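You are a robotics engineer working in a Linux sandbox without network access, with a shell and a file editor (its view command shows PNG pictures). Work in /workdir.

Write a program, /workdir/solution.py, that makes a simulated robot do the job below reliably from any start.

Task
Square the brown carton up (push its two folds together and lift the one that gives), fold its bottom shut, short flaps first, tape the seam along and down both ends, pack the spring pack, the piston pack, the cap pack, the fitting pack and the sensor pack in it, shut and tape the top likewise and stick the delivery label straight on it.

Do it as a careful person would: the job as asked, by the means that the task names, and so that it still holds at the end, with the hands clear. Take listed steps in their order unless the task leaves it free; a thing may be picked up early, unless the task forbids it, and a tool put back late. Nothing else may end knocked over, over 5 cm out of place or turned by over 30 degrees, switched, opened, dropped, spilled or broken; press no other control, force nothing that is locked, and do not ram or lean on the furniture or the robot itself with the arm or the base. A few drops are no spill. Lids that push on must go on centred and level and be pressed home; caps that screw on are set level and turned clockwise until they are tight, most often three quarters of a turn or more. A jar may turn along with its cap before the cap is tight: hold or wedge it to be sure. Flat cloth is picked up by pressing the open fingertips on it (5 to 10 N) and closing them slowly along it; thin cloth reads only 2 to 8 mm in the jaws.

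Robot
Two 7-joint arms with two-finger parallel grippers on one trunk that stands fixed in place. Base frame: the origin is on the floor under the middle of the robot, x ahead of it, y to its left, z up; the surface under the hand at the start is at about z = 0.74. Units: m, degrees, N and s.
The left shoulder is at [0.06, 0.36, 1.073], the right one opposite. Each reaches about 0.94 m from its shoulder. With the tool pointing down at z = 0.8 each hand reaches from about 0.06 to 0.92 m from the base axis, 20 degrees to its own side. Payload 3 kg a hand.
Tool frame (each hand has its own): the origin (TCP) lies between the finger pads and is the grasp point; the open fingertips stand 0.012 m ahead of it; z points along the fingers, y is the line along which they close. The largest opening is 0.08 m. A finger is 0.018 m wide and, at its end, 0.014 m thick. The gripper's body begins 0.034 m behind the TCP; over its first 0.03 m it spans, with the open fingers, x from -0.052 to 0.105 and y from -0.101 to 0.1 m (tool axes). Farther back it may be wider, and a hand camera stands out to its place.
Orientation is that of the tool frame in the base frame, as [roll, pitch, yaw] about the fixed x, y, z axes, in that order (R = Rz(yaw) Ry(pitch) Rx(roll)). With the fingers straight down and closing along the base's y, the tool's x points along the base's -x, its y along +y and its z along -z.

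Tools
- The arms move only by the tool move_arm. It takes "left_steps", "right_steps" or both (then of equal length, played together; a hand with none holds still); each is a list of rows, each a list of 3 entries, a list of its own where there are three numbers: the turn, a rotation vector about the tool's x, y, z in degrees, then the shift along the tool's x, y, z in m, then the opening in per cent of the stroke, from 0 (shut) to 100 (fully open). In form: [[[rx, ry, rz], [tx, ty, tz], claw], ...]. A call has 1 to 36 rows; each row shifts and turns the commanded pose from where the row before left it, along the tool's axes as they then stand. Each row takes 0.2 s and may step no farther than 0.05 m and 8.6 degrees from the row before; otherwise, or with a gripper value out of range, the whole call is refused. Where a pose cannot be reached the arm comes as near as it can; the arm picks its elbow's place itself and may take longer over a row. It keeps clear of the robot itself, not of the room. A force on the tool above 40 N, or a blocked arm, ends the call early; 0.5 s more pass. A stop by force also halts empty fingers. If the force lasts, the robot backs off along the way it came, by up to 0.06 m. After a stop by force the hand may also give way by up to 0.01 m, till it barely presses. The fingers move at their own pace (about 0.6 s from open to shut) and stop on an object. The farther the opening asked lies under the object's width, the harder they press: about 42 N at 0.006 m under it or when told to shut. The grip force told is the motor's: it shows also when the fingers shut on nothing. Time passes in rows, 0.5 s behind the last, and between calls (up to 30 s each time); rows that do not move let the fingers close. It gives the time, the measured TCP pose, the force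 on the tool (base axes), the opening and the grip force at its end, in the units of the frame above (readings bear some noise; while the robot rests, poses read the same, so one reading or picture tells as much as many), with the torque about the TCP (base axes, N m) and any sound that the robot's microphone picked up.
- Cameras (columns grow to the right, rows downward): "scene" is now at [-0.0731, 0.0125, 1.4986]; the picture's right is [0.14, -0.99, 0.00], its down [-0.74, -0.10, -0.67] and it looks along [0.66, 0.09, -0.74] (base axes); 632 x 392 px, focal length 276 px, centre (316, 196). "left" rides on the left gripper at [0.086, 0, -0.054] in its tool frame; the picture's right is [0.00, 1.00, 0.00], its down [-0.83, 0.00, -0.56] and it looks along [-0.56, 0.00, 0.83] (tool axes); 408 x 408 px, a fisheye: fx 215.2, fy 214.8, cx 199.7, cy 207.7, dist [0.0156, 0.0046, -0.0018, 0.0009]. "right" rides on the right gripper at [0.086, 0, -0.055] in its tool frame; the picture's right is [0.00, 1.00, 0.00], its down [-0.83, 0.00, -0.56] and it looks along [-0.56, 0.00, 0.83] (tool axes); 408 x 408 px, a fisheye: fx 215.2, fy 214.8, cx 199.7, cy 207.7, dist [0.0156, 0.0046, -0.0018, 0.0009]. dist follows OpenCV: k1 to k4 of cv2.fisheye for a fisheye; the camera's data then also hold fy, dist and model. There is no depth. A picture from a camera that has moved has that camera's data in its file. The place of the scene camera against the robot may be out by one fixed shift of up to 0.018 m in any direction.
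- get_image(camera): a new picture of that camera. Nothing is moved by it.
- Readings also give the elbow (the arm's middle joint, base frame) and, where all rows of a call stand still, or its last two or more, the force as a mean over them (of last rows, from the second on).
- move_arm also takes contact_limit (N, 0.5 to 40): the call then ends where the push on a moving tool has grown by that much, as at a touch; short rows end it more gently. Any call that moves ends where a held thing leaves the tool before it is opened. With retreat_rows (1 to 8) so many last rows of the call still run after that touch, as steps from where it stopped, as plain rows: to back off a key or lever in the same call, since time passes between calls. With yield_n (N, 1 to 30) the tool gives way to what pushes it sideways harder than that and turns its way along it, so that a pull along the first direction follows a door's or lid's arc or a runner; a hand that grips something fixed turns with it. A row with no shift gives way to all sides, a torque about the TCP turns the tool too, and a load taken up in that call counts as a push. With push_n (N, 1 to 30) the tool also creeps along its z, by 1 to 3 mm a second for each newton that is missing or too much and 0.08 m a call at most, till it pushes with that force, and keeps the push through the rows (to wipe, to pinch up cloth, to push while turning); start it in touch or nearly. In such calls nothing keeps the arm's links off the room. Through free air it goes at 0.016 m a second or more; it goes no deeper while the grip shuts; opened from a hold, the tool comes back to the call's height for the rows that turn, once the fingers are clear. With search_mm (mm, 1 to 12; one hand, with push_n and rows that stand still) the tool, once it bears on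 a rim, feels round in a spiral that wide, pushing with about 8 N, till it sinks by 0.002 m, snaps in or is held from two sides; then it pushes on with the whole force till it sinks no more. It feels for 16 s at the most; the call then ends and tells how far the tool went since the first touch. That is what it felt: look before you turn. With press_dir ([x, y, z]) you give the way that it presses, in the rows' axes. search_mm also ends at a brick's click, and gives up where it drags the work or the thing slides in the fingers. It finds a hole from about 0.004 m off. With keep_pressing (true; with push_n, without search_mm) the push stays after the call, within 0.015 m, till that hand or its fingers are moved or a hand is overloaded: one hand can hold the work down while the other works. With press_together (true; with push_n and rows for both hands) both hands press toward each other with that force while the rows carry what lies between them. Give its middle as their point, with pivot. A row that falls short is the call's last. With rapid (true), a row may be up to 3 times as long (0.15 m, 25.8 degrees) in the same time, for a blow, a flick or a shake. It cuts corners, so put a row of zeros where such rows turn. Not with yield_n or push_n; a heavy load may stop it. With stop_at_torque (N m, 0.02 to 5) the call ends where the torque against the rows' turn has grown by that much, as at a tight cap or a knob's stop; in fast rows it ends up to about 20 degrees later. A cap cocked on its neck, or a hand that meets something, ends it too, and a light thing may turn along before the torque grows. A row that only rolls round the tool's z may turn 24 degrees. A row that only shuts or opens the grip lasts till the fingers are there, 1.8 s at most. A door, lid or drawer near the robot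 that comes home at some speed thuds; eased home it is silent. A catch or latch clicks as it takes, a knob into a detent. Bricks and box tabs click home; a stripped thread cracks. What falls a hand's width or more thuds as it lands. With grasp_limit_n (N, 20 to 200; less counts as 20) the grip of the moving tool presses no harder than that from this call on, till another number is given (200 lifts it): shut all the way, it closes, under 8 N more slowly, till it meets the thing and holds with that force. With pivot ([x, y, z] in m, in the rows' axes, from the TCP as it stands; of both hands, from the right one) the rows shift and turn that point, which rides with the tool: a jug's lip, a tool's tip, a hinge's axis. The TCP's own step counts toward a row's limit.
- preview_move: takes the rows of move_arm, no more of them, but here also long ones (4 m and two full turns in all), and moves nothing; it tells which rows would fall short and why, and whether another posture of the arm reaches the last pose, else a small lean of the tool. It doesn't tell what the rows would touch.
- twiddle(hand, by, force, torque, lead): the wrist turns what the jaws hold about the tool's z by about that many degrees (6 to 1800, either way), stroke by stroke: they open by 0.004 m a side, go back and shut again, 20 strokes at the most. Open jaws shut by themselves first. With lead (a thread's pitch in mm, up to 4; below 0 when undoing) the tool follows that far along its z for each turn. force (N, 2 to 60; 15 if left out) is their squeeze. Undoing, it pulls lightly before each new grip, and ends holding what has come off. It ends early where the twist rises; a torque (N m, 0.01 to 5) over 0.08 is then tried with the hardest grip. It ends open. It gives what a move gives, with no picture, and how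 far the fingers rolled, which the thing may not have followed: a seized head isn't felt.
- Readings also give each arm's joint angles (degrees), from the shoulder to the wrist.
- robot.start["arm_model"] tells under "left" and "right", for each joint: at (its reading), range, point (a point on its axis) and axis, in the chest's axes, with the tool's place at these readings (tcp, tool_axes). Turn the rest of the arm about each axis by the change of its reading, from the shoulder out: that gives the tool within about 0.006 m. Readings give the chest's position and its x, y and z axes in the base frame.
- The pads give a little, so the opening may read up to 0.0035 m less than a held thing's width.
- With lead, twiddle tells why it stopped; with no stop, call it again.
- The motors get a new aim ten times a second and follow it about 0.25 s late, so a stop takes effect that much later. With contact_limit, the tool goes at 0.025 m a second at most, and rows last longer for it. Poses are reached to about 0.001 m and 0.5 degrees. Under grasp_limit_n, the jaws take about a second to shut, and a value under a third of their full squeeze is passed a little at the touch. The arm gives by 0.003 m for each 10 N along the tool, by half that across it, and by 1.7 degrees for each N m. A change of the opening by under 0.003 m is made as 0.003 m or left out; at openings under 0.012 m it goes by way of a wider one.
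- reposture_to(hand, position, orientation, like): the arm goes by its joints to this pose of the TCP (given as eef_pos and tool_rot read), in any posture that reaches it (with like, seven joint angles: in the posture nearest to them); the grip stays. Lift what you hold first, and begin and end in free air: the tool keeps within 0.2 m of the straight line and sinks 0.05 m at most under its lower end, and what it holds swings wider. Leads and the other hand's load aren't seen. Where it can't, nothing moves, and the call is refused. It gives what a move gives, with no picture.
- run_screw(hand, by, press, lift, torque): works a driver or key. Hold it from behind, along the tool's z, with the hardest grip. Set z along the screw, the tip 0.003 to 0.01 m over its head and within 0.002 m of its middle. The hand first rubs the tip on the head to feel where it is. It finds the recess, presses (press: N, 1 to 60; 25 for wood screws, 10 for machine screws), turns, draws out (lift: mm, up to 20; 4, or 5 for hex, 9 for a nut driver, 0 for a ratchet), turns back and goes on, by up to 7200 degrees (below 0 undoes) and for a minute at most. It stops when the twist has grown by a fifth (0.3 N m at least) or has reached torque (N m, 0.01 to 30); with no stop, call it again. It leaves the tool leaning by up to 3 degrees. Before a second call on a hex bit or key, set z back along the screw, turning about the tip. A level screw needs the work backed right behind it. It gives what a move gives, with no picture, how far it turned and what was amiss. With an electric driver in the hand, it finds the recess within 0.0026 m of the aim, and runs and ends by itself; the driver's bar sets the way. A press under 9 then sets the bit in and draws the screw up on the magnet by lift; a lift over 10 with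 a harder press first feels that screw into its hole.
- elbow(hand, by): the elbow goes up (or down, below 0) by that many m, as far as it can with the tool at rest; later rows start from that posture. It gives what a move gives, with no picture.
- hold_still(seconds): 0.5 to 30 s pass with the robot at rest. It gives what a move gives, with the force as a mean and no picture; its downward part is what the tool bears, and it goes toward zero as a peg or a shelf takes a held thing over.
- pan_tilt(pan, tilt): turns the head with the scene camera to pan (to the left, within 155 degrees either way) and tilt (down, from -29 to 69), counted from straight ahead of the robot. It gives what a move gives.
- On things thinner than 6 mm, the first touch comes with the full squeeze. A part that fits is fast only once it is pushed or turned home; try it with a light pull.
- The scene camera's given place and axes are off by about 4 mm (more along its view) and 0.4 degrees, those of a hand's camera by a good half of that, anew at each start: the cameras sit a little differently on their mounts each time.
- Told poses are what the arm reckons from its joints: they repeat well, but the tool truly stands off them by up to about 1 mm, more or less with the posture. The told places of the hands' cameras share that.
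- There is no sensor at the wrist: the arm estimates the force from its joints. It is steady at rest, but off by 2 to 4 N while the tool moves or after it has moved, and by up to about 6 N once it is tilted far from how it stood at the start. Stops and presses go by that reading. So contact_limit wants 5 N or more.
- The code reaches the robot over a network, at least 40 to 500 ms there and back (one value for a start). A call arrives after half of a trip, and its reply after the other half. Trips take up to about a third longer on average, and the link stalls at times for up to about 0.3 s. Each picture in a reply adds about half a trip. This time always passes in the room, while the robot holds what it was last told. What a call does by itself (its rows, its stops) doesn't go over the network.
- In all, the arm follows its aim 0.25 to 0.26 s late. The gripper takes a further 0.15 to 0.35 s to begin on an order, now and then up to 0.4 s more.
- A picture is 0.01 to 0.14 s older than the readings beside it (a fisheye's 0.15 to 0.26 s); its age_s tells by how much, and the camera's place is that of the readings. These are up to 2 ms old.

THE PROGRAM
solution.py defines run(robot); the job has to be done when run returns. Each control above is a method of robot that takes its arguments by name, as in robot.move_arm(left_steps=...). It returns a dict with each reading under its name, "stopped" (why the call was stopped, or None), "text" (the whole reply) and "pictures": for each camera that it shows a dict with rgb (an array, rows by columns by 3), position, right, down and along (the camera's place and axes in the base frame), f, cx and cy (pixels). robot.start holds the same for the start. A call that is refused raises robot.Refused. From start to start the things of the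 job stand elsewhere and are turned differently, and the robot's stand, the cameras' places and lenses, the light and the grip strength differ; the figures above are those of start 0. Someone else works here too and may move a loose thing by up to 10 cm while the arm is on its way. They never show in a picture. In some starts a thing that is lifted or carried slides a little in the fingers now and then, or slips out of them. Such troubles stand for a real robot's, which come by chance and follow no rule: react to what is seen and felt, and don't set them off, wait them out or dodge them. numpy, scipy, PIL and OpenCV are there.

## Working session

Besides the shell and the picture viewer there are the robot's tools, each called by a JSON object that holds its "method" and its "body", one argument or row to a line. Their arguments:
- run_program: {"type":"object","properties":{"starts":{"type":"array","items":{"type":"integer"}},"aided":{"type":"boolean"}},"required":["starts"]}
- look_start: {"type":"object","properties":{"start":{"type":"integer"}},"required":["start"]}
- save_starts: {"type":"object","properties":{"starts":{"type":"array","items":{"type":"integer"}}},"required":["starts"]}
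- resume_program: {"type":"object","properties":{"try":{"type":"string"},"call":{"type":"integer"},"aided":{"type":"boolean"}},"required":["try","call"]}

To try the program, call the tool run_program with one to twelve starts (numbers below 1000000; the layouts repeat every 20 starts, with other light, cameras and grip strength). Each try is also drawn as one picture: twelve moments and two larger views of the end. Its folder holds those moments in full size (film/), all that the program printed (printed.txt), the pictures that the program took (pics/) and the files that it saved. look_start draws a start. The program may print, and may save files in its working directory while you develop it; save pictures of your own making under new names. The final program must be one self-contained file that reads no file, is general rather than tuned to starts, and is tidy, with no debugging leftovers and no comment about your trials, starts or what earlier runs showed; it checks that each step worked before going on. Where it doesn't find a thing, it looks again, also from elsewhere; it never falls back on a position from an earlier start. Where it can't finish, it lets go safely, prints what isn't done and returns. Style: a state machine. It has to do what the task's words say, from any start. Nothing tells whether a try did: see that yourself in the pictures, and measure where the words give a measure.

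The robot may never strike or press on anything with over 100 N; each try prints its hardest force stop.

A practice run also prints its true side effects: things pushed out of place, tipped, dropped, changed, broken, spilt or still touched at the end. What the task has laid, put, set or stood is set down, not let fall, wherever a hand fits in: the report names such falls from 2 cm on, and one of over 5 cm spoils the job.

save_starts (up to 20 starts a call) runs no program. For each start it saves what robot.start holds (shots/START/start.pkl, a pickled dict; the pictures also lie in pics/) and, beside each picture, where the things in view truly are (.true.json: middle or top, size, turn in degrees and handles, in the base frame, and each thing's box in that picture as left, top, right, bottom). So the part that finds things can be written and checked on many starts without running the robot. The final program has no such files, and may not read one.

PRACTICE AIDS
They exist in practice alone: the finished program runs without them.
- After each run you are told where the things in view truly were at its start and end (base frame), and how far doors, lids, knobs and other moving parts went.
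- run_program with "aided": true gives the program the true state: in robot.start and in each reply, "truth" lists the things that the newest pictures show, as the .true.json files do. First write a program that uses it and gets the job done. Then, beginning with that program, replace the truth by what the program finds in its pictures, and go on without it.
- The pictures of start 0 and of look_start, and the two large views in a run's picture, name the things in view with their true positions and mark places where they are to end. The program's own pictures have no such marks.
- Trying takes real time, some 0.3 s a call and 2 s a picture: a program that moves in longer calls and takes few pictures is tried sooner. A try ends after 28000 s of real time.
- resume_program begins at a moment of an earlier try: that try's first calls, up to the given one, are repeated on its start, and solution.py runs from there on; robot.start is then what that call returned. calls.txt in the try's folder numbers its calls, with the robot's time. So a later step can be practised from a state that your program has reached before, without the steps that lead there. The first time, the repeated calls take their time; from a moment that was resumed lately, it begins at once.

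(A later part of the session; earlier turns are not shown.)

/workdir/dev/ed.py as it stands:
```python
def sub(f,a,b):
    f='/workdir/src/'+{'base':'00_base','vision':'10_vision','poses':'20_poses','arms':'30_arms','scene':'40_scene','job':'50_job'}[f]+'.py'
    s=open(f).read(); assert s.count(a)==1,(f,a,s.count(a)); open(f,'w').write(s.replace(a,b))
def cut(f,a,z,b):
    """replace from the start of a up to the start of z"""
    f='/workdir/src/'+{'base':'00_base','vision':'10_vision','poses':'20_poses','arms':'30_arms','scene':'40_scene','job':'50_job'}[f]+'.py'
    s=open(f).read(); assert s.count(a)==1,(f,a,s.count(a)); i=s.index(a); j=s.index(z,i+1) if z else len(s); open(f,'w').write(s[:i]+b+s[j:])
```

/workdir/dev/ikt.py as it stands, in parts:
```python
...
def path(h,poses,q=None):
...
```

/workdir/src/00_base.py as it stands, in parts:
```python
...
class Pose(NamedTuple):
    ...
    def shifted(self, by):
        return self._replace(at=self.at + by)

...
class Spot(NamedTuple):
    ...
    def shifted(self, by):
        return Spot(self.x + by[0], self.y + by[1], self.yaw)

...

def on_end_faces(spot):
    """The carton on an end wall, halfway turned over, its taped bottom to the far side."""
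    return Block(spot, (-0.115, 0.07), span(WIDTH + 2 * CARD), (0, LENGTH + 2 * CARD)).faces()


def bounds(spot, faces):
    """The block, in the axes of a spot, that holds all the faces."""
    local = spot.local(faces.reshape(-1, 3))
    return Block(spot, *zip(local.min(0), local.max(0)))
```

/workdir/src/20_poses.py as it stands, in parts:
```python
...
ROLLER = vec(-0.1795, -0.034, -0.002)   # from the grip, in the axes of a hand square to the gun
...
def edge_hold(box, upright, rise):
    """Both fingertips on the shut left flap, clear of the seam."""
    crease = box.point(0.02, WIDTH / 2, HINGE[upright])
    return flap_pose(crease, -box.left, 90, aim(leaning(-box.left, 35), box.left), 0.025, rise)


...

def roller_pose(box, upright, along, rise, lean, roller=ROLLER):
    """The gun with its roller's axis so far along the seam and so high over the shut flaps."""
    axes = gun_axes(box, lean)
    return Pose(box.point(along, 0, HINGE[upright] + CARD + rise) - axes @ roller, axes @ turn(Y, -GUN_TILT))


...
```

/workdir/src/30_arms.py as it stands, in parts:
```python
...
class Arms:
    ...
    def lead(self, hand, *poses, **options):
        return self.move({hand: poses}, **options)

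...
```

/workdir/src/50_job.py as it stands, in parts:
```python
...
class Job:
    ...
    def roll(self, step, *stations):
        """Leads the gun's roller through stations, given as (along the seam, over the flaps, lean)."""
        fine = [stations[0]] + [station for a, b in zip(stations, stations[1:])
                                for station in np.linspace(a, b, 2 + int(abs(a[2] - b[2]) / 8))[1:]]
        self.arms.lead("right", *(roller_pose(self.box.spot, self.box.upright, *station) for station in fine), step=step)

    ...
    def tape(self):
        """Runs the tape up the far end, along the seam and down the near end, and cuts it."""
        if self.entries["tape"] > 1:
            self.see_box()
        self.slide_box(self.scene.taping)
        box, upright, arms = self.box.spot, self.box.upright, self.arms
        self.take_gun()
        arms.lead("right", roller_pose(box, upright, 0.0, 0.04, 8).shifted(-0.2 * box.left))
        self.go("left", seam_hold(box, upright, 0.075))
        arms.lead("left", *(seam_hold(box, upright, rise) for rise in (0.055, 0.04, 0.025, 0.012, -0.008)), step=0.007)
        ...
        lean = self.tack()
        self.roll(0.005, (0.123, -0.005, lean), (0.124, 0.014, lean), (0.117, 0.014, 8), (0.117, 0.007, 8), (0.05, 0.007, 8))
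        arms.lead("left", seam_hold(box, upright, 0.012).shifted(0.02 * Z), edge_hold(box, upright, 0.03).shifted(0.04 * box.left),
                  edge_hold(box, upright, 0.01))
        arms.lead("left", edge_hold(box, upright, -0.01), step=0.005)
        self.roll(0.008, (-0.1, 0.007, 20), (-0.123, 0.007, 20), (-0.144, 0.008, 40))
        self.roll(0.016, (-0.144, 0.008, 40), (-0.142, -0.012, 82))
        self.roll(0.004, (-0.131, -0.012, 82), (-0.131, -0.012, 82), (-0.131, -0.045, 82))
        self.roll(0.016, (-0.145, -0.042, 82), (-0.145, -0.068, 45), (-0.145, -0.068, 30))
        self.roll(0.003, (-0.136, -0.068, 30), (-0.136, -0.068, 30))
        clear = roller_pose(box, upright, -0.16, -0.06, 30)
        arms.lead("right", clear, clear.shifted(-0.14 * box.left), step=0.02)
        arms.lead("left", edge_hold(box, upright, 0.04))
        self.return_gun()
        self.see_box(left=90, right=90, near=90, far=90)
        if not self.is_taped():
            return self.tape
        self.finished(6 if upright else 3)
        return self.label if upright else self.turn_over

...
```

```bash
cd /workdir && cat src/10_vision.py
```

```text
# ------------------------------------------------------------------ vision

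def ramp(values, zero, one):
    return np.clip((values - zero) / (one - zero), 0, 1).astype(np.float32)


def blur(image, sigma):
    return cv2.GaussianBlur(image.astype(np.float32), (0, 0), sigma)


def sample(image, pixels):
    pixels = pixels.astype(np.float32).reshape(len(pixels), -1, 2)
    return cv2.remap(image.astype(np.float32), pixels, None, cv2.INTER_LINEAR, borderValue=0)


def edge_points(faces, count=10):
    """Points along the edges of the faces, as faces x edges x count x 3."""
    share = ((np.arange(count) + 0.5) / count)[:, None]
    return faces[:, :, None] * (1 - share) + np.roll(faces, -1, 1)[:, :, None] * share


class View:
    """A picture of a hand camera, with the hand's own parts masked out."""

    def __init__(self, picture, hand_pose):
        self.picture = picture
        self.eye = np.array(picture["position"])
        self.axes = np.column_stack([picture[axis] for axis in ("right", "down", "along")])
        red, green, blue = np.moveaxis(np.log(blur(picture["rgb"], 0.8) + 2), -1, 0)
        self.warm, self.green = red - blue, green - (red + blue) / 2
        self.light = (red + green + blue) / 3
        rows, columns = np.indices(red.shape)
        self.free = np.hypot(columns - picture["cx"], rows - picture["cy"]) < 1.07 * picture["f"]
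        self.hide(hand_faces(hand_pose, finger_parts(hand_pose.opening) + [HAND_PARTS[0]]), 6)
        self.free[int(picture["cy"] + 0.68 * picture["f"]):] = False

    def project(self, points):
        x, y, z = np.moveaxis((points - self.eye) @ self.axes, -1, 0)
        radius = np.hypot(x, y) + 1e-9
        angle = np.arctan2(radius, z)
        bend = np.minimum(angle, 1.5) ** 2
        scale = angle * np.polyval([*self.picture["dist"][::-1], 1], bend) / radius
        return np.stack([self.picture["cx"] + self.picture["f"] * x * scale,
                         self.picture["cy"] + self.picture["fy"] * y * scale], -1)

    def silhouette(self, faces):
        mask = np.zeros(self.warm.shape, np.uint8)
        corners = np.concatenate([faces[:, :, None], edge_points(faces, 6)], 2)
        ahead = ((faces - self.eye) @ self.axes[:, 2] > 0).any(1)
        for outline in self.project(corners).reshape(len(faces), -1, 2)[ahead]:
            cv2.fillPoly(mask, [np.round(outline * 16).astype(np.int32)], 1, shift=4)
        return mask

    def hide(self, faces, margin=2):
        self.free = self.free & (cv2.dilate(self.silhouette(faces), np.ones((2 * margin + 1,) * 2)) == 0)

    def table_cast(self):
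        """The table's colour in this camera, found as the commonest one beside the card's."""
        pixels = self.project(ground(0))
        seen = sample(self.free, pixels) > 0.99
        warm, green = (sample(blur(c, 1.5), pixels)[seen] for c in (self.warm, self.green))
        guesses = np.arange(-0.4, 0.6, 0.005)
        votes = [sum(math.sqrt(np.sum(abs(warm - g - offset) < 0.025)) for offset in (0, 0, CARD_COLOUR[0]))
                 for g in guesses]
        table = abs(warm - guesses[np.argmax(votes)]) < 0.04
        return np.median(warm[table]), np.median(green[table])

    def balance(self, cast):
        """Counts colour and lightness from the table's."""
        self.warm = self.warm - cast[0]
        self.green = self.green - cast[1]
        table = self.free & (self.table() > 0.5)
        self.light = self.light - np.median(self.light[table if table.sum() > 500 else self.free])
        return self

    def table(self):
        return ramp(np.hypot(blur(self.warm, 1), blur(self.green, 1)), 0.08, 0.02)

    def card(self):
        """How much each pixel is card; at the edges, as its share in the mix with what lies behind."""
        shade, rgb = ramp(self.warm, 0.04, 0.3), blur(self.picture["rgb"], 0.6)
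        cores = [cv2.erode(core.astype(np.float32), np.ones((size, size))) for core, size in ((shade > 0.7, 3), (shade < 0.4, 7))]
        inner, outer = (blur(rgb * core[..., None], 3) / (blur(core, 3)[..., None] + 1e-6) for core in cores)
        tint = inner - outer * (inner * outer).sum(-1, keepdims=True) / ((outer ** 2).sum(-1, keepdims=True) + 1)
        share = np.clip((rgb * tint).sum(-1) / ((inner * tint).sum(-1) + 1), 0, 1)
        at_edge = (sum(cores) == 0) & (np.minimum(blur(cores[0], 3), blur(cores[1], 3)) > 0.004)
        return np.where(at_edge, share, shade)

    def tape(self):
        return ramp(self.warm, 0.42, 0.56)

    def dark(self):
        return ramp(self.light, -0.35, -1.0) * ramp(self.warm, 0.0, -0.1)

    def bright(self):
        return ramp(self.light, -0.1, 0.3) * ramp(self.warm, 0.05, -0.05)

    def paper(self):
        return ramp(blur(self.warm, 1), -0.02, -0.06) * ramp(blur(self.warm, 1), -0.2, -0.15)

    def white(self):
        return (ramp(self.warm, -0.01, -0.12) * ramp(self.warm, -0.34, -0.24)
                * ramp(self.green, 0.12, 0.06) * ramp(self.light, -1.1, -0.8))

    def tinted(self, colour, on_card=False):
        """How much each pixel is of the colour, from 0 to 1; shaded card is itself rather warm."""
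        least, full = 0.12, 0.6
        if on_card and colour[0] > 0:
            least = np.interp(self.light, [-1.0, -0.4], [0.5, 0.28])
            full = least + 0.3
        strength = math.hypot(*colour)
        along = (self.warm * colour[0] + self.green * colour[1]) / strength
        across = abs(self.warm * colour[1] - self.green * colour[0]) / strength
        return ramp(along / strength, least, full) * ramp(across - 0.12 * along, 0.14, 0.06)

    def red(self):
        return self.tinted(RED)

    def pack(self, colour, on_card):
        """The patches of a pack's colour, with the white labels inside them filled in."""
        if colour == WHITE:
            return self.white()
        tint = self.tinted(colour, on_card)
        core = ((tint > 0.55) & self.free).astype(np.uint8)
        filled = np.zeros_like(core)
        outlines, _ = cv2.findContours(cv2.morphologyEx(core, cv2.MORPH_CLOSE, np.ones((7, 7))),
                                       cv2.RETR_EXTERNAL, cv2.CHAIN_APPROX_SIMPLE)
        for outline in outlines:
            cv2.fillConvexPoly(filled, cv2.convexHull(outline), 1)
        return np.maximum(blur(filled, 0.8), tint * cv2.dilate(filled, np.ones((7, 7))))


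def layers(views, shade):
    """The views, each with a shade made of it."""
    return [(view, shade(view)) for view in views]


CELL = 0.004
GROUND_X, GROUND_Y = np.arange(0.28, 1.15, CELL), np.arange(-0.85, 0.55, CELL)


def ground(height):
    """A level grid of points over the table."""
    x, y = np.meshgrid(GROUND_X, GROUND_Y, indexing="ij")
    return np.stack([x, y, np.full_like(x, TABLE + height)], -1)


def plan_view(shaded, height):
    """The shades laid on a level grid, nearer views counting more."""
    points = ground(height)
    total, weights = 0, 1e-6
    for view, shade in shaded:
        pixels = view.project(points)
        weight = (sample(view.free, pixels) > 0.99) / np.linalg.norm(points - view.eye, axis=-1) ** 6
        total = total + weight * sample(shade, pixels)
        weights = weights + weight
    return (total / weights).astype(np.float32)


def peaks(plan, size, count):
    """The middles of the strongest patches of about that size."""
    cells = int(size / CELL) | 1
    plan = blur(cv2.blur(plan, (cells, cells)), 2)
    for _ in range(count):
        i, j = np.unravel_index(plan.argmax(), plan.shape)
        if plan[i, j] < 0.03:
            return
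        yield GROUND_X[i], GROUND_Y[j]
        plan[max(0, i - cells // 2):i + cells // 2, max(0, j - cells // 2):j + cells // 2] = 0


def trace(view, shade, model, values, reach, offsets):
    """For the model's outline in a view: edge strength across it, and how it moves with the values."""
    faces = model(*values)
    pixels = view.project(edge_points(faces))
    tangent = np.gradient(pixels, axis=2).reshape(-1, 2)
    pixels = pixels.reshape(-1, 2)
    length = np.linalg.norm(tangent, axis=1) + 1e-9
    normal = tangent[:, ::-1] * vec(1, -1) / length[:, None]
    inside = sample(view.silhouette(faces), pixels[:, None] + vec(-2, 2)[:, None] * normal[:, None])
    normal *= np.sign(inside[:, 0] - inside[:, 1])[:, None]
    clear = sample(view.free, pixels[:, None] + vec(-3, 0, 3)[:, None] * normal[:, None]).min(1) > 0.99
    used = clear & (abs(inside[:, 0] - inside[:, 1]) > 0.8)
    if not used.any():
        return np.zeros((0, len(offsets))), np.zeros((0, len(values))), np.zeros(0)
    lines = pixels[used, None] + offsets[:, None] * normal[used, None]
    step = [sample(shade, lines + side * 1.8 * normal[used, None]) for side in (-1, 1)]
    strength = np.clip(step[0] - step[1], 0, 1) * sample(view.free, lines)
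    motion = [20 * ((view.project(edge_points(model(*(values + nudge / 20)))).reshape(-1, 2) - pixels) * normal).sum(1)
              for nudge in np.diag(reach)]
    return strength, np.array(motion).T[used], length[used]


def along_rows(table, offsets, wanted):
    """Each row of the table, whose columns belong to the offsets, read at the wanted offset."""
    place = np.interp(wanted, offsets, np.linspace(0, len(offsets) - 1.001, len(offsets)))
    rows, low = np.arange(len(table)), place.astype(int)
    return table[rows, low] * (low + 1 - place) + table[rows, low + 1] * (place - low)


def settle(strength, motion, weight, gaps, width):
    """The change of all values at once that draws the outline onto the edges close to it."""
    change = np.zeros(motion.shape[1])
    damping = 0.02 * weight.sum()
    for _ in range(6):
        left = gaps - (motion @ change)[:, None]
        pull = strength * np.exp(-(left / width) ** 2 / 2)
        weighted = motion.T * weight / (pull.sum(1) + 1)
        change += np.linalg.solve(weighted * pull.sum(1) @ motion + damping * np.eye(len(change)),
                                  weighted @ (pull * left).sum(1) - damping * change)
    return np.clip(change, -1, 1)


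def fit(shaded, model, guess, reach, levels=5):
    """Moves a model's outline onto the edges of a shade, in ever finer searches.

    The first three values (x, y, yaw) are searched together, further ones each by itself.
    Returns the values and the share of the outline that lies on an edge.
    """
    values, reach = vec(*guess), vec(*reach)
    offsets = np.arange(-40, 40.1, 0.5)
    steps = np.linspace(-1, 1, 7)
    groups = [[0, 1, 2]] + [[k] for k in range(3, len(values))]
    quality = 0.0
    for level in range(levels):
        narrowed = reach * vec(*[0.5] * 3, *[0.7] * (len(values) - 3)) ** level
        traces = [trace(view, shade, model, values, narrowed, offsets) for view, shade in shaded]
        strength, motion, weight = (np.concatenate(part) for part in zip(*traces))
        if weight.sum() < 25:
            return values, 0.0
        width = max(0.5, abs(motion[:, :2]).max() / 6)
        smooth = cv2.GaussianBlur(strength.astype(np.float32), (41, 1), 2 * width)
        change = np.zeros(len(values))
        for group in groups:
            trials = np.tile(change, (len(steps) ** len(group), 1))
            trials[:, group] = list(itertools.product(steps, repeat=len(group)))
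            score = along_rows(smooth, offsets, trials @ motion.T) @ weight
            change = trials[np.argmax(score - 0.002 * weight.sum() * (trials ** 2).sum(1))]
        change += settle(strength, motion, weight, offsets - (motion @ change)[:, None], width + 1)
        values += change * narrowed
        quality = ramp(along_rows(cv2.dilate(strength, np.ones((1, 3))), offsets, motion @ change), 0.1, 0.45) @ weight / weight.sum()
    return values, quality


def search(shaded, model, seeds, reach):
    """The best fit from many first guesses."""
    rough = sorted((fit(shaded, model, seed, reach, 2) for seed in seeds), key=lambda f: -f[1])
    fine = [fit(shaded, model, values, vec(*reach) / 2) for values, _ in rough[:4]]
    return max(fine, key=lambda f: f[1], default=(None, 0.0))


def best_spot(shaded, faces, guess, seeds, reach):
    """The spot whose faces fit, near the guess if that fits well, else anywhere; and how well."""
    def model(*values):
        return faces(Spot(*values))
    best = search(shaded, model, [guess] if guess else [], reach)
    if best[1] < 0.8:
        best = max(best, search(shaded, model, seeds(), reach), key=lambda f: f[1])
    return (Spot(*best[0]), best[1]) if best[1] >= 0.6 else (None, 0.0)


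def find_flat(views, guess=None):
    card = layers(views, View.card)

    def seeds():
        return [(x, y, yaw) for x, y in peaks(plan_view(card, FLAT[2]), 0.3, 1) for yaw in range(-45, 46, 15)]
    return best_spot(card, lambda s: flat_block(s).faces(), guess, seeds, (0.045, 0.045, 10))[0]


def find_gun(views, guess=None):
    red = layers(views, View.red)

    def seeds():
        return [(x - 0.037 * cos(yaw), y - 0.037 * sin(yaw), yaw)
                for x, y in peaks(plan_view(red, 0.05), 0.05, 3) for yaw in range(-180, 180, 30)]
    return best_spot(red, gun_faces, guess, seeds, (0.02, 0.02, 18))[0]


def find_label(views, allowed, guess=None):
    """The label on its feeder: a bright sheet with a dark surround."""
    bright = layers(views, View.bright)

    def seeds():
        surround = blur(plan_view(layers(views, View.dark), FEEDER[2]), 8)
        plan = np.sqrt(blur(plan_view(bright, FEEDER[2]), 6) * surround) * allowed
        return [(x + dx, y, yaw) for x, y in peaks(plan, 0.08, 2) for dx in (-0.03, 0) for yaw in (-30, 0, 30)]
    return best_spot(bright, lambda s: label_block(s, FEEDER[2]).faces(), guess, seeds, (0.025, 0.025, 18))[0]


def find_label_on(views, guess, height):
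    """The label where it sticks on the card."""
    white = layers(views, lambda view: 1 - view.card())
    return best_spot(white, lambda s: label_block(s, height).faces(), guess, list, (0.025, 0.025, 18))[0]


def find_pack(views, ways, allowed):
    """Of the ways in which a pack may lie, the one that the views show, with its spot; or None."""
    patches = layers(views, lambda view: view.pack(ways[0].colour, ways[0].floor > 0))

    def attempt(pack):
        def seeds():
            places = peaks(plan_view(patches, pack.floor + 0.7 * pack.height) * allowed, pack.length, 3)
            return [(x, y, yaw) for x, y in places for yaw in range(0, 180, 30)]
        spot, quality = best_spot(patches, lambda s: pack.at(s).block().faces(), pack.spot, seeds, (0.018, 0.018, 18))
        if spot and pack.spot:
            spot = spot._replace(yaw=pack.spot.yaw + wrap(spot.yaw - pack.spot.yaw, 180))
        return pack.at(spot), quality
    pack = max(map(attempt, ways), key=lambda f: f[1])[0]
    return pack if pack.spot else None


def find_packed(view, ways, box, others):
    """Likewise for a pack in the box, among others whose labels are as white as it may be."""
    view = copy.copy(view)
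    for other in others * (ways[0].colour == WHITE):
        view.hide(other.block().faces(), 0)
    inside = (abs(box.local(ground(0))[..., :2]) < vec(LENGTH, WIDTH) / 2).all(-1)
    pack = find_pack([view], ways, inside)
    return pack if pack and (abs(box.local(pack.spot.point())[:2]) < vec(LENGTH, WIDTH) / 2).all() else None


def tape_cover(views, box, upright):
    """How much of the far end, the seam and the near end the views show to be taped."""
    top, end = HINGE[upright] + CARD, LENGTH / 2 + CARD
    stretches = (((end, top - 0.03), (end, top - 0.008), box.along), ((0.11, top), (-0.11, top), Z),
                 ((-end, top - 0.008), (-end, top - 0.03), -box.along))
    shares = []
    for first, last, normal in stretches:
        points = np.array([[box.point(along, left, height) for left in (-0.008, 0, 0.008)]
                           for along, height in np.linspace(first, last, 20)])
        view = max(views, key=lambda v: unit(v.eye - points.mean((0, 1))) @ normal)
        shares.append(np.mean(sample(view.tape(), view.project(points)) > 0.4))
    return shares


def find_carton(views, faces, guess, shapes, spread):
    """Fits the carton's spot and some angles, of which the first set is the likeliest.

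    Returns the spot, the angles and the fit's quality.
    """
    card = layers(views, View.card)

    def model(x, y, yaw, *angles):
        return faces(Spot(x, y, yaw), *angles)

    def centred(x, y, yaw, angles):
        middle = model(0, 0, yaw, *angles).mean((0, 1))
        return x - middle[0], y - middle[1], yaw, *angles
    reach = vec(0.024, 0.024, 8, *spread)
    best = search(card, model, [(*guess, *shapes[0])], reach)
    if best[1] < 0.8:
        seeds = [centred(x, y, guess.yaw + turned, angles) for x, y in peaks(plan_view(card, 0.06), 0.2, 1)
                 for turned in range(-80, 90, 20) for angles in shapes]
        best = max(best, search(card, model, seeds + [(*guess, *angles) for angles in shapes], 1.6 * reach),
                   key=lambda f: f[1])
    values, quality = fit(card, model, best[0], reach / 4)
    return Spot(*values[:3]), values[3:], quality


def table_area(views):
    """The cells of the level grid that lie on the table: the hull of all that has its colour."""
    table = cv2.morphologyEx((plan_view(layers(views, View.table), 0) > 0.5).astype(np.uint8), cv2.MORPH_OPEN, np.ones((5, 5)))
    _, labels, stats, _ = cv2.connectedComponentsWithStats(table)
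    i, j = np.nonzero((stats[labels, cv2.CC_STAT_AREA] > 600) & (table > 0))
    area = np.zeros_like(table)
    if len(i):
        cv2.fillConvexPoly(area, cv2.convexHull(np.column_stack([j, i])), 1)
    return area


def find_leaflet(views, area):
    """The leaflet's foot as (x, lowest y, highest y), or None."""
    paper = cv2.morphologyEx((plan_view(layers(views, View.paper), 0) * area > 0.5).astype(np.uint8),
                             cv2.MORPH_OPEN, np.ones((2, 3)))
    count, labels, stats, _ = cv2.connectedComponentsWithStats(paper)
    wide = [k for k in range(1, count) if stats[k, cv2.CC_STAT_WIDTH] * CELL > 0.25
            and stats[k, cv2.CC_STAT_HEIGHT] * CELL > 0.08]
    if not wide:
        return None
    sheet = labels == max(wide, key=lambda k: stats[k, cv2.CC_STAT_AREA])
    columns = np.flatnonzero(sheet.any(0))
    feet = GROUND_X[sheet.argmax(0)[columns]]
    foot = np.percentile(feet, 30)
    width = GROUND_Y[columns[abs(feet - foot) < 0.025]]
    return foot, width.min(), width.max()
```

```bash
cd /workdir && cat dev/overlay.py build lg dev/ed.py; nproc; free -g
```

```text
# ======================================================= development overlay
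import base64, builtins, pickle, sys, time, traceback
np.set_printoptions(linewidth=250, suppress=True, precision=4)
_log = open('log.txt', 'w', buffering=1)
_st = dict(n=0, t0=time.time(), job=None, tr={})
def log(*a): builtins.print(*a, file=_log)
def print(*a):
    log('!!!!', *a); builtins.print(f"[{_st['n']}]", ' '.join(map(str, a))[:150])
def _plain(o):
    if isinstance(o, tuple) and hasattr(o, '_fields'): return ('@', type(o).__name__, [_plain(x) for x in o])
    if isinstance(o, (tuple, list)): return type(o)(_plain(x) for x in o)
    if type(o) is dict: return {k: _plain(v) for k, v in o.items()}
    return o
def _rich(o):
    if isinstance(o, tuple) and len(o) == 3 and isinstance(o[0], str) and o[0] == '@': return globals()[o[1]](*[_rich(x) for x in o[2]])
    if isinstance(o, (tuple, list)): return type(o)(_rich(x) for x in o)
    if type(o) is dict: return {k: _rich(v) for k, v in o.items()}
    return o
def _f(v, k=1, d=0): return '(' + ','.join('%.*f' % (d, x * k) for x in v) + ')'
def _truth(r):
    out = []
    for t in r.get('truth') or []:
        n = t['name'].replace('brown carton', 'C').replace(' flap', '').replace(' pack', '').replace('bottom', 'B').replace('top', 'T').replace(' ', '_')
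        if 'now' in t: v, s = vec(t['now']) / 1.5, '%.0f' % t['now']
        else: v, s = vec(*[x * 700 for x in t.get('centre', (0, 0, 0))], t.get('yaw') or 0, t.get('tilt') or 0), _f(t.get('centre', ()), 1000) + 'y%.0f' % (t.get('yaw') or 0) + ('t%.0f' % t['tilt'] if t.get('tilt') else '')
        if n not in _st['tr'] or abs(v - _st['tr'][n]).max() > 1:
            _st['tr'][n] = v; out.append(n + '=' + s)
    return ' '.join(out)
_KNOWN = None
class Proxy:
    def __init__(s, robot): s._r = robot; s.start = robot.start; s.Refused = robot.Refused
    def __getattr__(s, name):
        def call(**kw):
            fr = [f for f in traceback.extract_stack() if f.name not in ('call', '<lambda>', '<genexpr>', 'move', 'play', 'lead', 'lead_both', 'run', '_run', 'state', 'wrapped') and 'solution' in f.filename]
            where = '>'.join(f.name for f in fr[1:]) + ':%d' % fr[0].lineno if fr else ''
            _st['n'] += 1
            try: r = getattr(s._r, name)(**kw)
            except s.Refused as e: log(_st['n'], name, where, 'REFUSED', e); raise
            line = '%d %.0fs %s %s' % (_st['n'], r.get('time_s', -1), '' if name == 'move_arm' else name + ' ' + kw.get('camera', ''), where)
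            job = _st['job']
            for h in HANDS:
                if h + '_steps' in kw or kw.get('hand') == h:
                    p = Pose(vec(*r[h + '_eef_pos']), Rotation.from_euler('xyz', r[h + '_tool_rot'], degrees=True).as_matrix())
                    d = deviation(job.arms.aims[h], p); q = vec(*r[h + '_joint angles'])
                    m = np.minimum(q - vec(-164, -99, -164, 6, -164, -33, -209), vec(164, 99, 164, 174, 164, 179, 119) - q)
                    line += ' %s%s' % (h[0].upper(), _f(p.at, 1000))
                    if np.linalg.norm(r[h + '_ft_force']) > 3.5: line += 'F' + _f(r[h + '_ft_force'])
                    if d[0] > .002 or d[1] > 1.5: line += ' miss%.0f/%.0f' % (d[0] * 1000, d[1])
                    if r[h + '_gripper_force'] > 5: line += ' o%.1f/%.0fN' % (r[h + '_opening'] * 1000, r[h + '_gripper_force'])
                    if m.min() < 6 or d[0] > .012: line += ' q' + _f(q)
            if r.get('stopped'): line += ' STOP ' + r['stopped'][:110]
            extra = {k: v for k, v in r.items() if k not in s.start and k not in ('truth', 'pictures') and not any(w in k for w in ('mean', 'allow a turn', 'taken', 'stops so far', 'stopped in'))}
            if extra: line += ' ' + str(extra)[:220]
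            log(line, _truth(r))
            return r
        return call
def _draw(tag, views, faces):
    ims = []
    for view in views[-4:]:
        im = cv2.resize(np.clip(view.picture['rgb'] * 1.25 * (0.6 + 0.4 * view.free[..., None]), 0, 255).astype(np.uint8), None, fx=1.5, fy=1.5, interpolation=cv2.INTER_CUBIC)
        for f in faces:
            for o in view.project(np.concatenate([f[:, :, None], edge_points(f, 6)], 2)).reshape(len(f), -1, 2):
                cv2.polylines(im, [np.round((o * 1.5 + .25) * 16).astype(np.int32)], True, (0, 255, 255), 1, cv2.LINE_AA, 4)
        ims.append(im[:560])
    cv2.imwrite('f%03d_%s.jpg' % (_st['n'], tag), np.hstack(ims)[..., ::-1])
def _wrap(owner, name, after):
    get, put = (owner.get, owner.__setitem__) if isinstance(owner, dict) else (lambda n: getattr(owner, n), lambda n, v: setattr(owner, n, v))
    inner = get(name)
    def wrapped(*a, **k):
        r = inner(*a, **k); after(r, *a, **k); return r
    put(name, wrapped)
def _sp(s): return 'None' if s is None else '(%.0f,%.0f)y%.1f' % (s.x * 1000, s.y * 1000, s.yaw)
G = globals()
_wrap(G, 'find_carton', lambda r, views, faces, *a: (log('   SEE carton', _sp(r[0]), _f(r[1], 1, 1), 'q%.2f' % r[2]), _draw('carton', views, [faces(r[0], *r[1])])))
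_wrap(G, 'find_pack', lambda r, views, ways, *a: (log('   SEE', ways[0].name, _sp(r and r.spot), r and r.height), len(views) == 1 and _draw('pack_' + ways[0].name[:3], views, [r.block().faces()] if r else [])))
_wrap(G, 'find_gun', lambda r, views, *a: (log('   SEE gun', _sp(r)), len(views) == 1 and _draw('gun', views, [gun_faces(r)] if r else [])))
_wrap(G, 'find_label', lambda r, views, *a: (log('   SEE label', _sp(r)), len(views) == 1 and _draw('label', views, [label_block(r, FEEDER[2]).faces()] if r else [])))
_wrap(G, 'find_label_on', lambda r, views, g, h: (log('   SEE stuck label', _sp(r), 'goal', _sp(g)), _draw('stuck', views, [label_block(r, h).faces()] if r else [])))
_wrap(G, 'tape_cover', lambda r, views, *a: (log('   SEE tape', _f(r, 1, 2)), _draw('tape', views, [])))
_wrap(Scene, 'survey', lambda r, s, views: (log('   SURVEY', r, s.leaflet and _f(s.leaflet, 1000), *[_sp(x) for x in (s.opening, s.work, s.taping)]), s.gun and s.label and _draw('survey', views, [p.block().faces() for p in s.packs.values() if p.spot] + [s.carton[1], gun_faces(s.gun), label_block(s.label, FEEDER[2]).faces()])))
def _keep(views, arms, *hands):
    for h, v in zip(hands, views):
        pic = dict(v.picture, rgb=cv2.imencode('.png', v.picture['rgb'])[1])
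        pickle.dump((pic, _plain([arms.pose(h), arms.pose(HANDS[1 - HANDS.index(h)])]), arms.casts[h]), open('v%03d%s.pkl' % (_st['n'], h[0]), 'wb'))
_wrap(Arms, 'look', _keep)
class Halt(BaseException): pass
def shot(name):
    r = _st['job'].arms.robot.get_image(camera='scene')
    cv2.imwrite('f%03d_%s.jpg' % (_st['n'], name), cv2.resize(r['pictures']['scene']['rgb'], None, fx=2, fy=2, interpolation=cv2.INTER_CUBIC)[..., ::-1])
def _state(name):
    inner = getattr(Job, name)
    def state(job):
        log('==== %s (call %d, real %.0f s)' % (name, _st['n'], time.time() - _st['t0']))
        if HALT and HALT(name, job): raise Halt
        d = dict(state=name, n=_st['n'], job={k: v for k, v in vars(job).items() if k not in ('arms', 'scene')}, scene=vars(job.scene),
                 arms={k: v for k, v in vars(job.arms).items() if k not in ('robot', 'reading')})
        pickle.dump(_plain(d), open('snap%03d.pkl' % _st['n'], 'wb'))
        try: return inner(job)
        except Trouble:
            shot('trouble'); _st['troubles'] = _st.get('troubles', 0) + 1
            if _st['troubles'] > MAX_TROUBLE: print('HALT', sys.exc_info()[1]); raise Halt
            raise
    state.__name__ = name
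    setattr(Job, name, state)
for _n in STATES: _state(_n)
def run(robot):
    job = _st['job'] = Job(Proxy(robot)); first = job.survey
    if RESUME:
        d = pickle.loads(base64.b64decode(RESUME)); d0 = d['job']['box']; d = _rich(d)
        vars(job).update(d['job']); vars(job.scene).update(d['scene']); vars(job.arms).update(d['arms'])
        job.packed = job.packed or []; job.box = job.box and len(d0[2]) == 6 and job.box._replace(far=job.box.near) or job.box
        job.entries.clear(); first = getattr(job, FIRST or d['state']); _st['n'] = d['n']
    try: job.run(first)
    except Halt: print('halted')
    except Exception: print(traceback.format_exc()[-150:]); log(traceback.format_exc())
    print('real %.0f s' % (time.time() - _st['t0']))
#!/usr/bin/env python3
"""./build final | ./build [resume=RUN:CALL] [halt=EXPR] [trouble=N] [extra=FILE]"""
import sys,glob,base64,re
src='\n\n'.join(open(f).read().strip('\n')+'\n' for f in sorted(glob.glob('/workdir/src/*.py')))
if 'final' not in sys.argv:
    o=dict(a.split('=',1) for a in sys.argv[1:]); res=''
    if 'resume' in o:
        r,c=o['resume'].split(':'); d,=glob.glob(f'/workdir/runs/{r}*'); res=base64.b64encode(open(f'{d}/snap{int(c):03d}.pkl','rb').read()).decode()
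    states=sorted(set(re.findall(r'(?:return|else) self\.(\w+)(?= if|\n)',src[src.index('class Job'):]))&set(re.findall(r'    def (\w+)\(self\):',src))|{'survey'})
    src+=f"\n\nSTATES={states}\nMAX_TROUBLE={o.get('trouble',3)}\nHALT={'lambda name,job: '+o['halt'] if 'halt' in o else None}\nRESUME='{res}'\nFIRST={o.get('state')!r}\n"+open('/workdir/dev/overlay.py').read()
    if 'extra' in o: src+=open(o['extra']).read()
    print(states)
compile(src,'solution.py','exec'); open('/workdir/solution.py','w').write(src)
#!/usr/bin/env python3
"""./lg RUN [from [to]] : condensed log"""
import sys,re,glob
d=sorted(glob.glob(f'/workdir/runs/{sys.argv[1]}'))or sorted(glob.glob(f'/workdir/runs/{sys.argv[1]}*'))
a=int(sys.argv[2]) if len(sys.argv)>2 else 0; b=int(sys.argv[3]) if len(sys.argv)>3 else 9999
for r in d:
  print('#',r); n=0
  for l in open(r+'/log.txt'):
    l=re.sub(r'\{["\'](left|right) joints allow.*?(\}|$)','',l.rstrip()); l=re.sub(r"\{'(taken|stops so).*?\}",'',l)
    m=re.match(r'(\d+) ',l)
    if m: n=int(m[1])
    if not a<=n<=b: continue
    if m and ('get_image' in l or 'look:' in l):
        t=re.findall(r'\S+=\S+',l); t=[x for x in t if not re.search('_[BT]=-?0$|inside|leaflet|feeder',x)]
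        if t: print('    ',' '.join(t)[:200])
        continue
    l=re.sub(r'\S*(inside|leaflet)=\S+','',l); l=re.sub(r'\S+_[BT]=-?0\b','',l)
    l=re.sub(r' (\w+>)+(\w+>\w+:)',r' \2',l); l=l.replace('; the commanded pose is now the measured one','').replace('the force on the tool changed by as much as was asked; the commanded pose now l','touch').replace('stopped in ','')
    print(re.sub(r'  +',' ',l)[:260])
def sub(f,a,b):
    f='/workdir/src/'+{'base':'00_base','vision':'10_vision','poses':'20_poses','arms':'30_arms','scene':'40_scene','job':'50_job'}[f]+'.py'
    s=open(f).read(); assert s.count(a)==1,(f,a,s.count(a)); open(f,'w').write(s.replace(a,b))
def cut(f,a,z,b):
    """replace from the start of a up to the start of z"""
    f='/workdir/src/'+{'base':'00_base','vision':'10_vision','poses':'20_poses','arms':'30_arms','scene':'40_scene','job':'50_job'}[f]+'.py'
    s=open(f).read(); assert s.count(a)==1,(f,a,s.count(a)); i=s.index(a); j=s.index(z,i+1) if z else len(s); open(f,'w').write(s[:i]+b+s[j:])
2
               total        used        free      shared  buff/cache   available
Mem:               3           0           3           0           0           3
Swap:              0           0           0
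```

```bash
cd /workdir && python3 - <<'E'
import sys; sys.path.insert(0,'dev')
from ed import *
cut('job','''        self.roll(0.016, (-0.145, -0.042, 82), (-0.145, -0.068, 45)''','''        arms.lead("left", edge_hold(box, upright, 0.04))''','''        self.roll(0.016, (-0.145, -0.042, 82), (-0.155, -0.055, 40))
        arms.lead("right", arms.aims["right"].shifted(-0.14 * box.left), step=0.02)
''')
sub('job','along the seam and down the near end, and cuts it.','along the seam and down the near end, and parts it there.')
cut('base','def on_end_faces(spot):','def bounds(','')
sub('poses','def roller_pose(box, upright, along, rise, lean, roller=ROLLER):','def roller_pose(box, upright, along, rise, lean):')
sub('poses','- axes @ roller,','- axes @ ROLLER,')
E
./build trouble=3
```

```text
['align', 'clear', 'crack', 'crease', 'inspect', 'label', 'pack', 'shut', 'splay', 'square', 'stand', 'survey', 'tape', 'turn_over']
```

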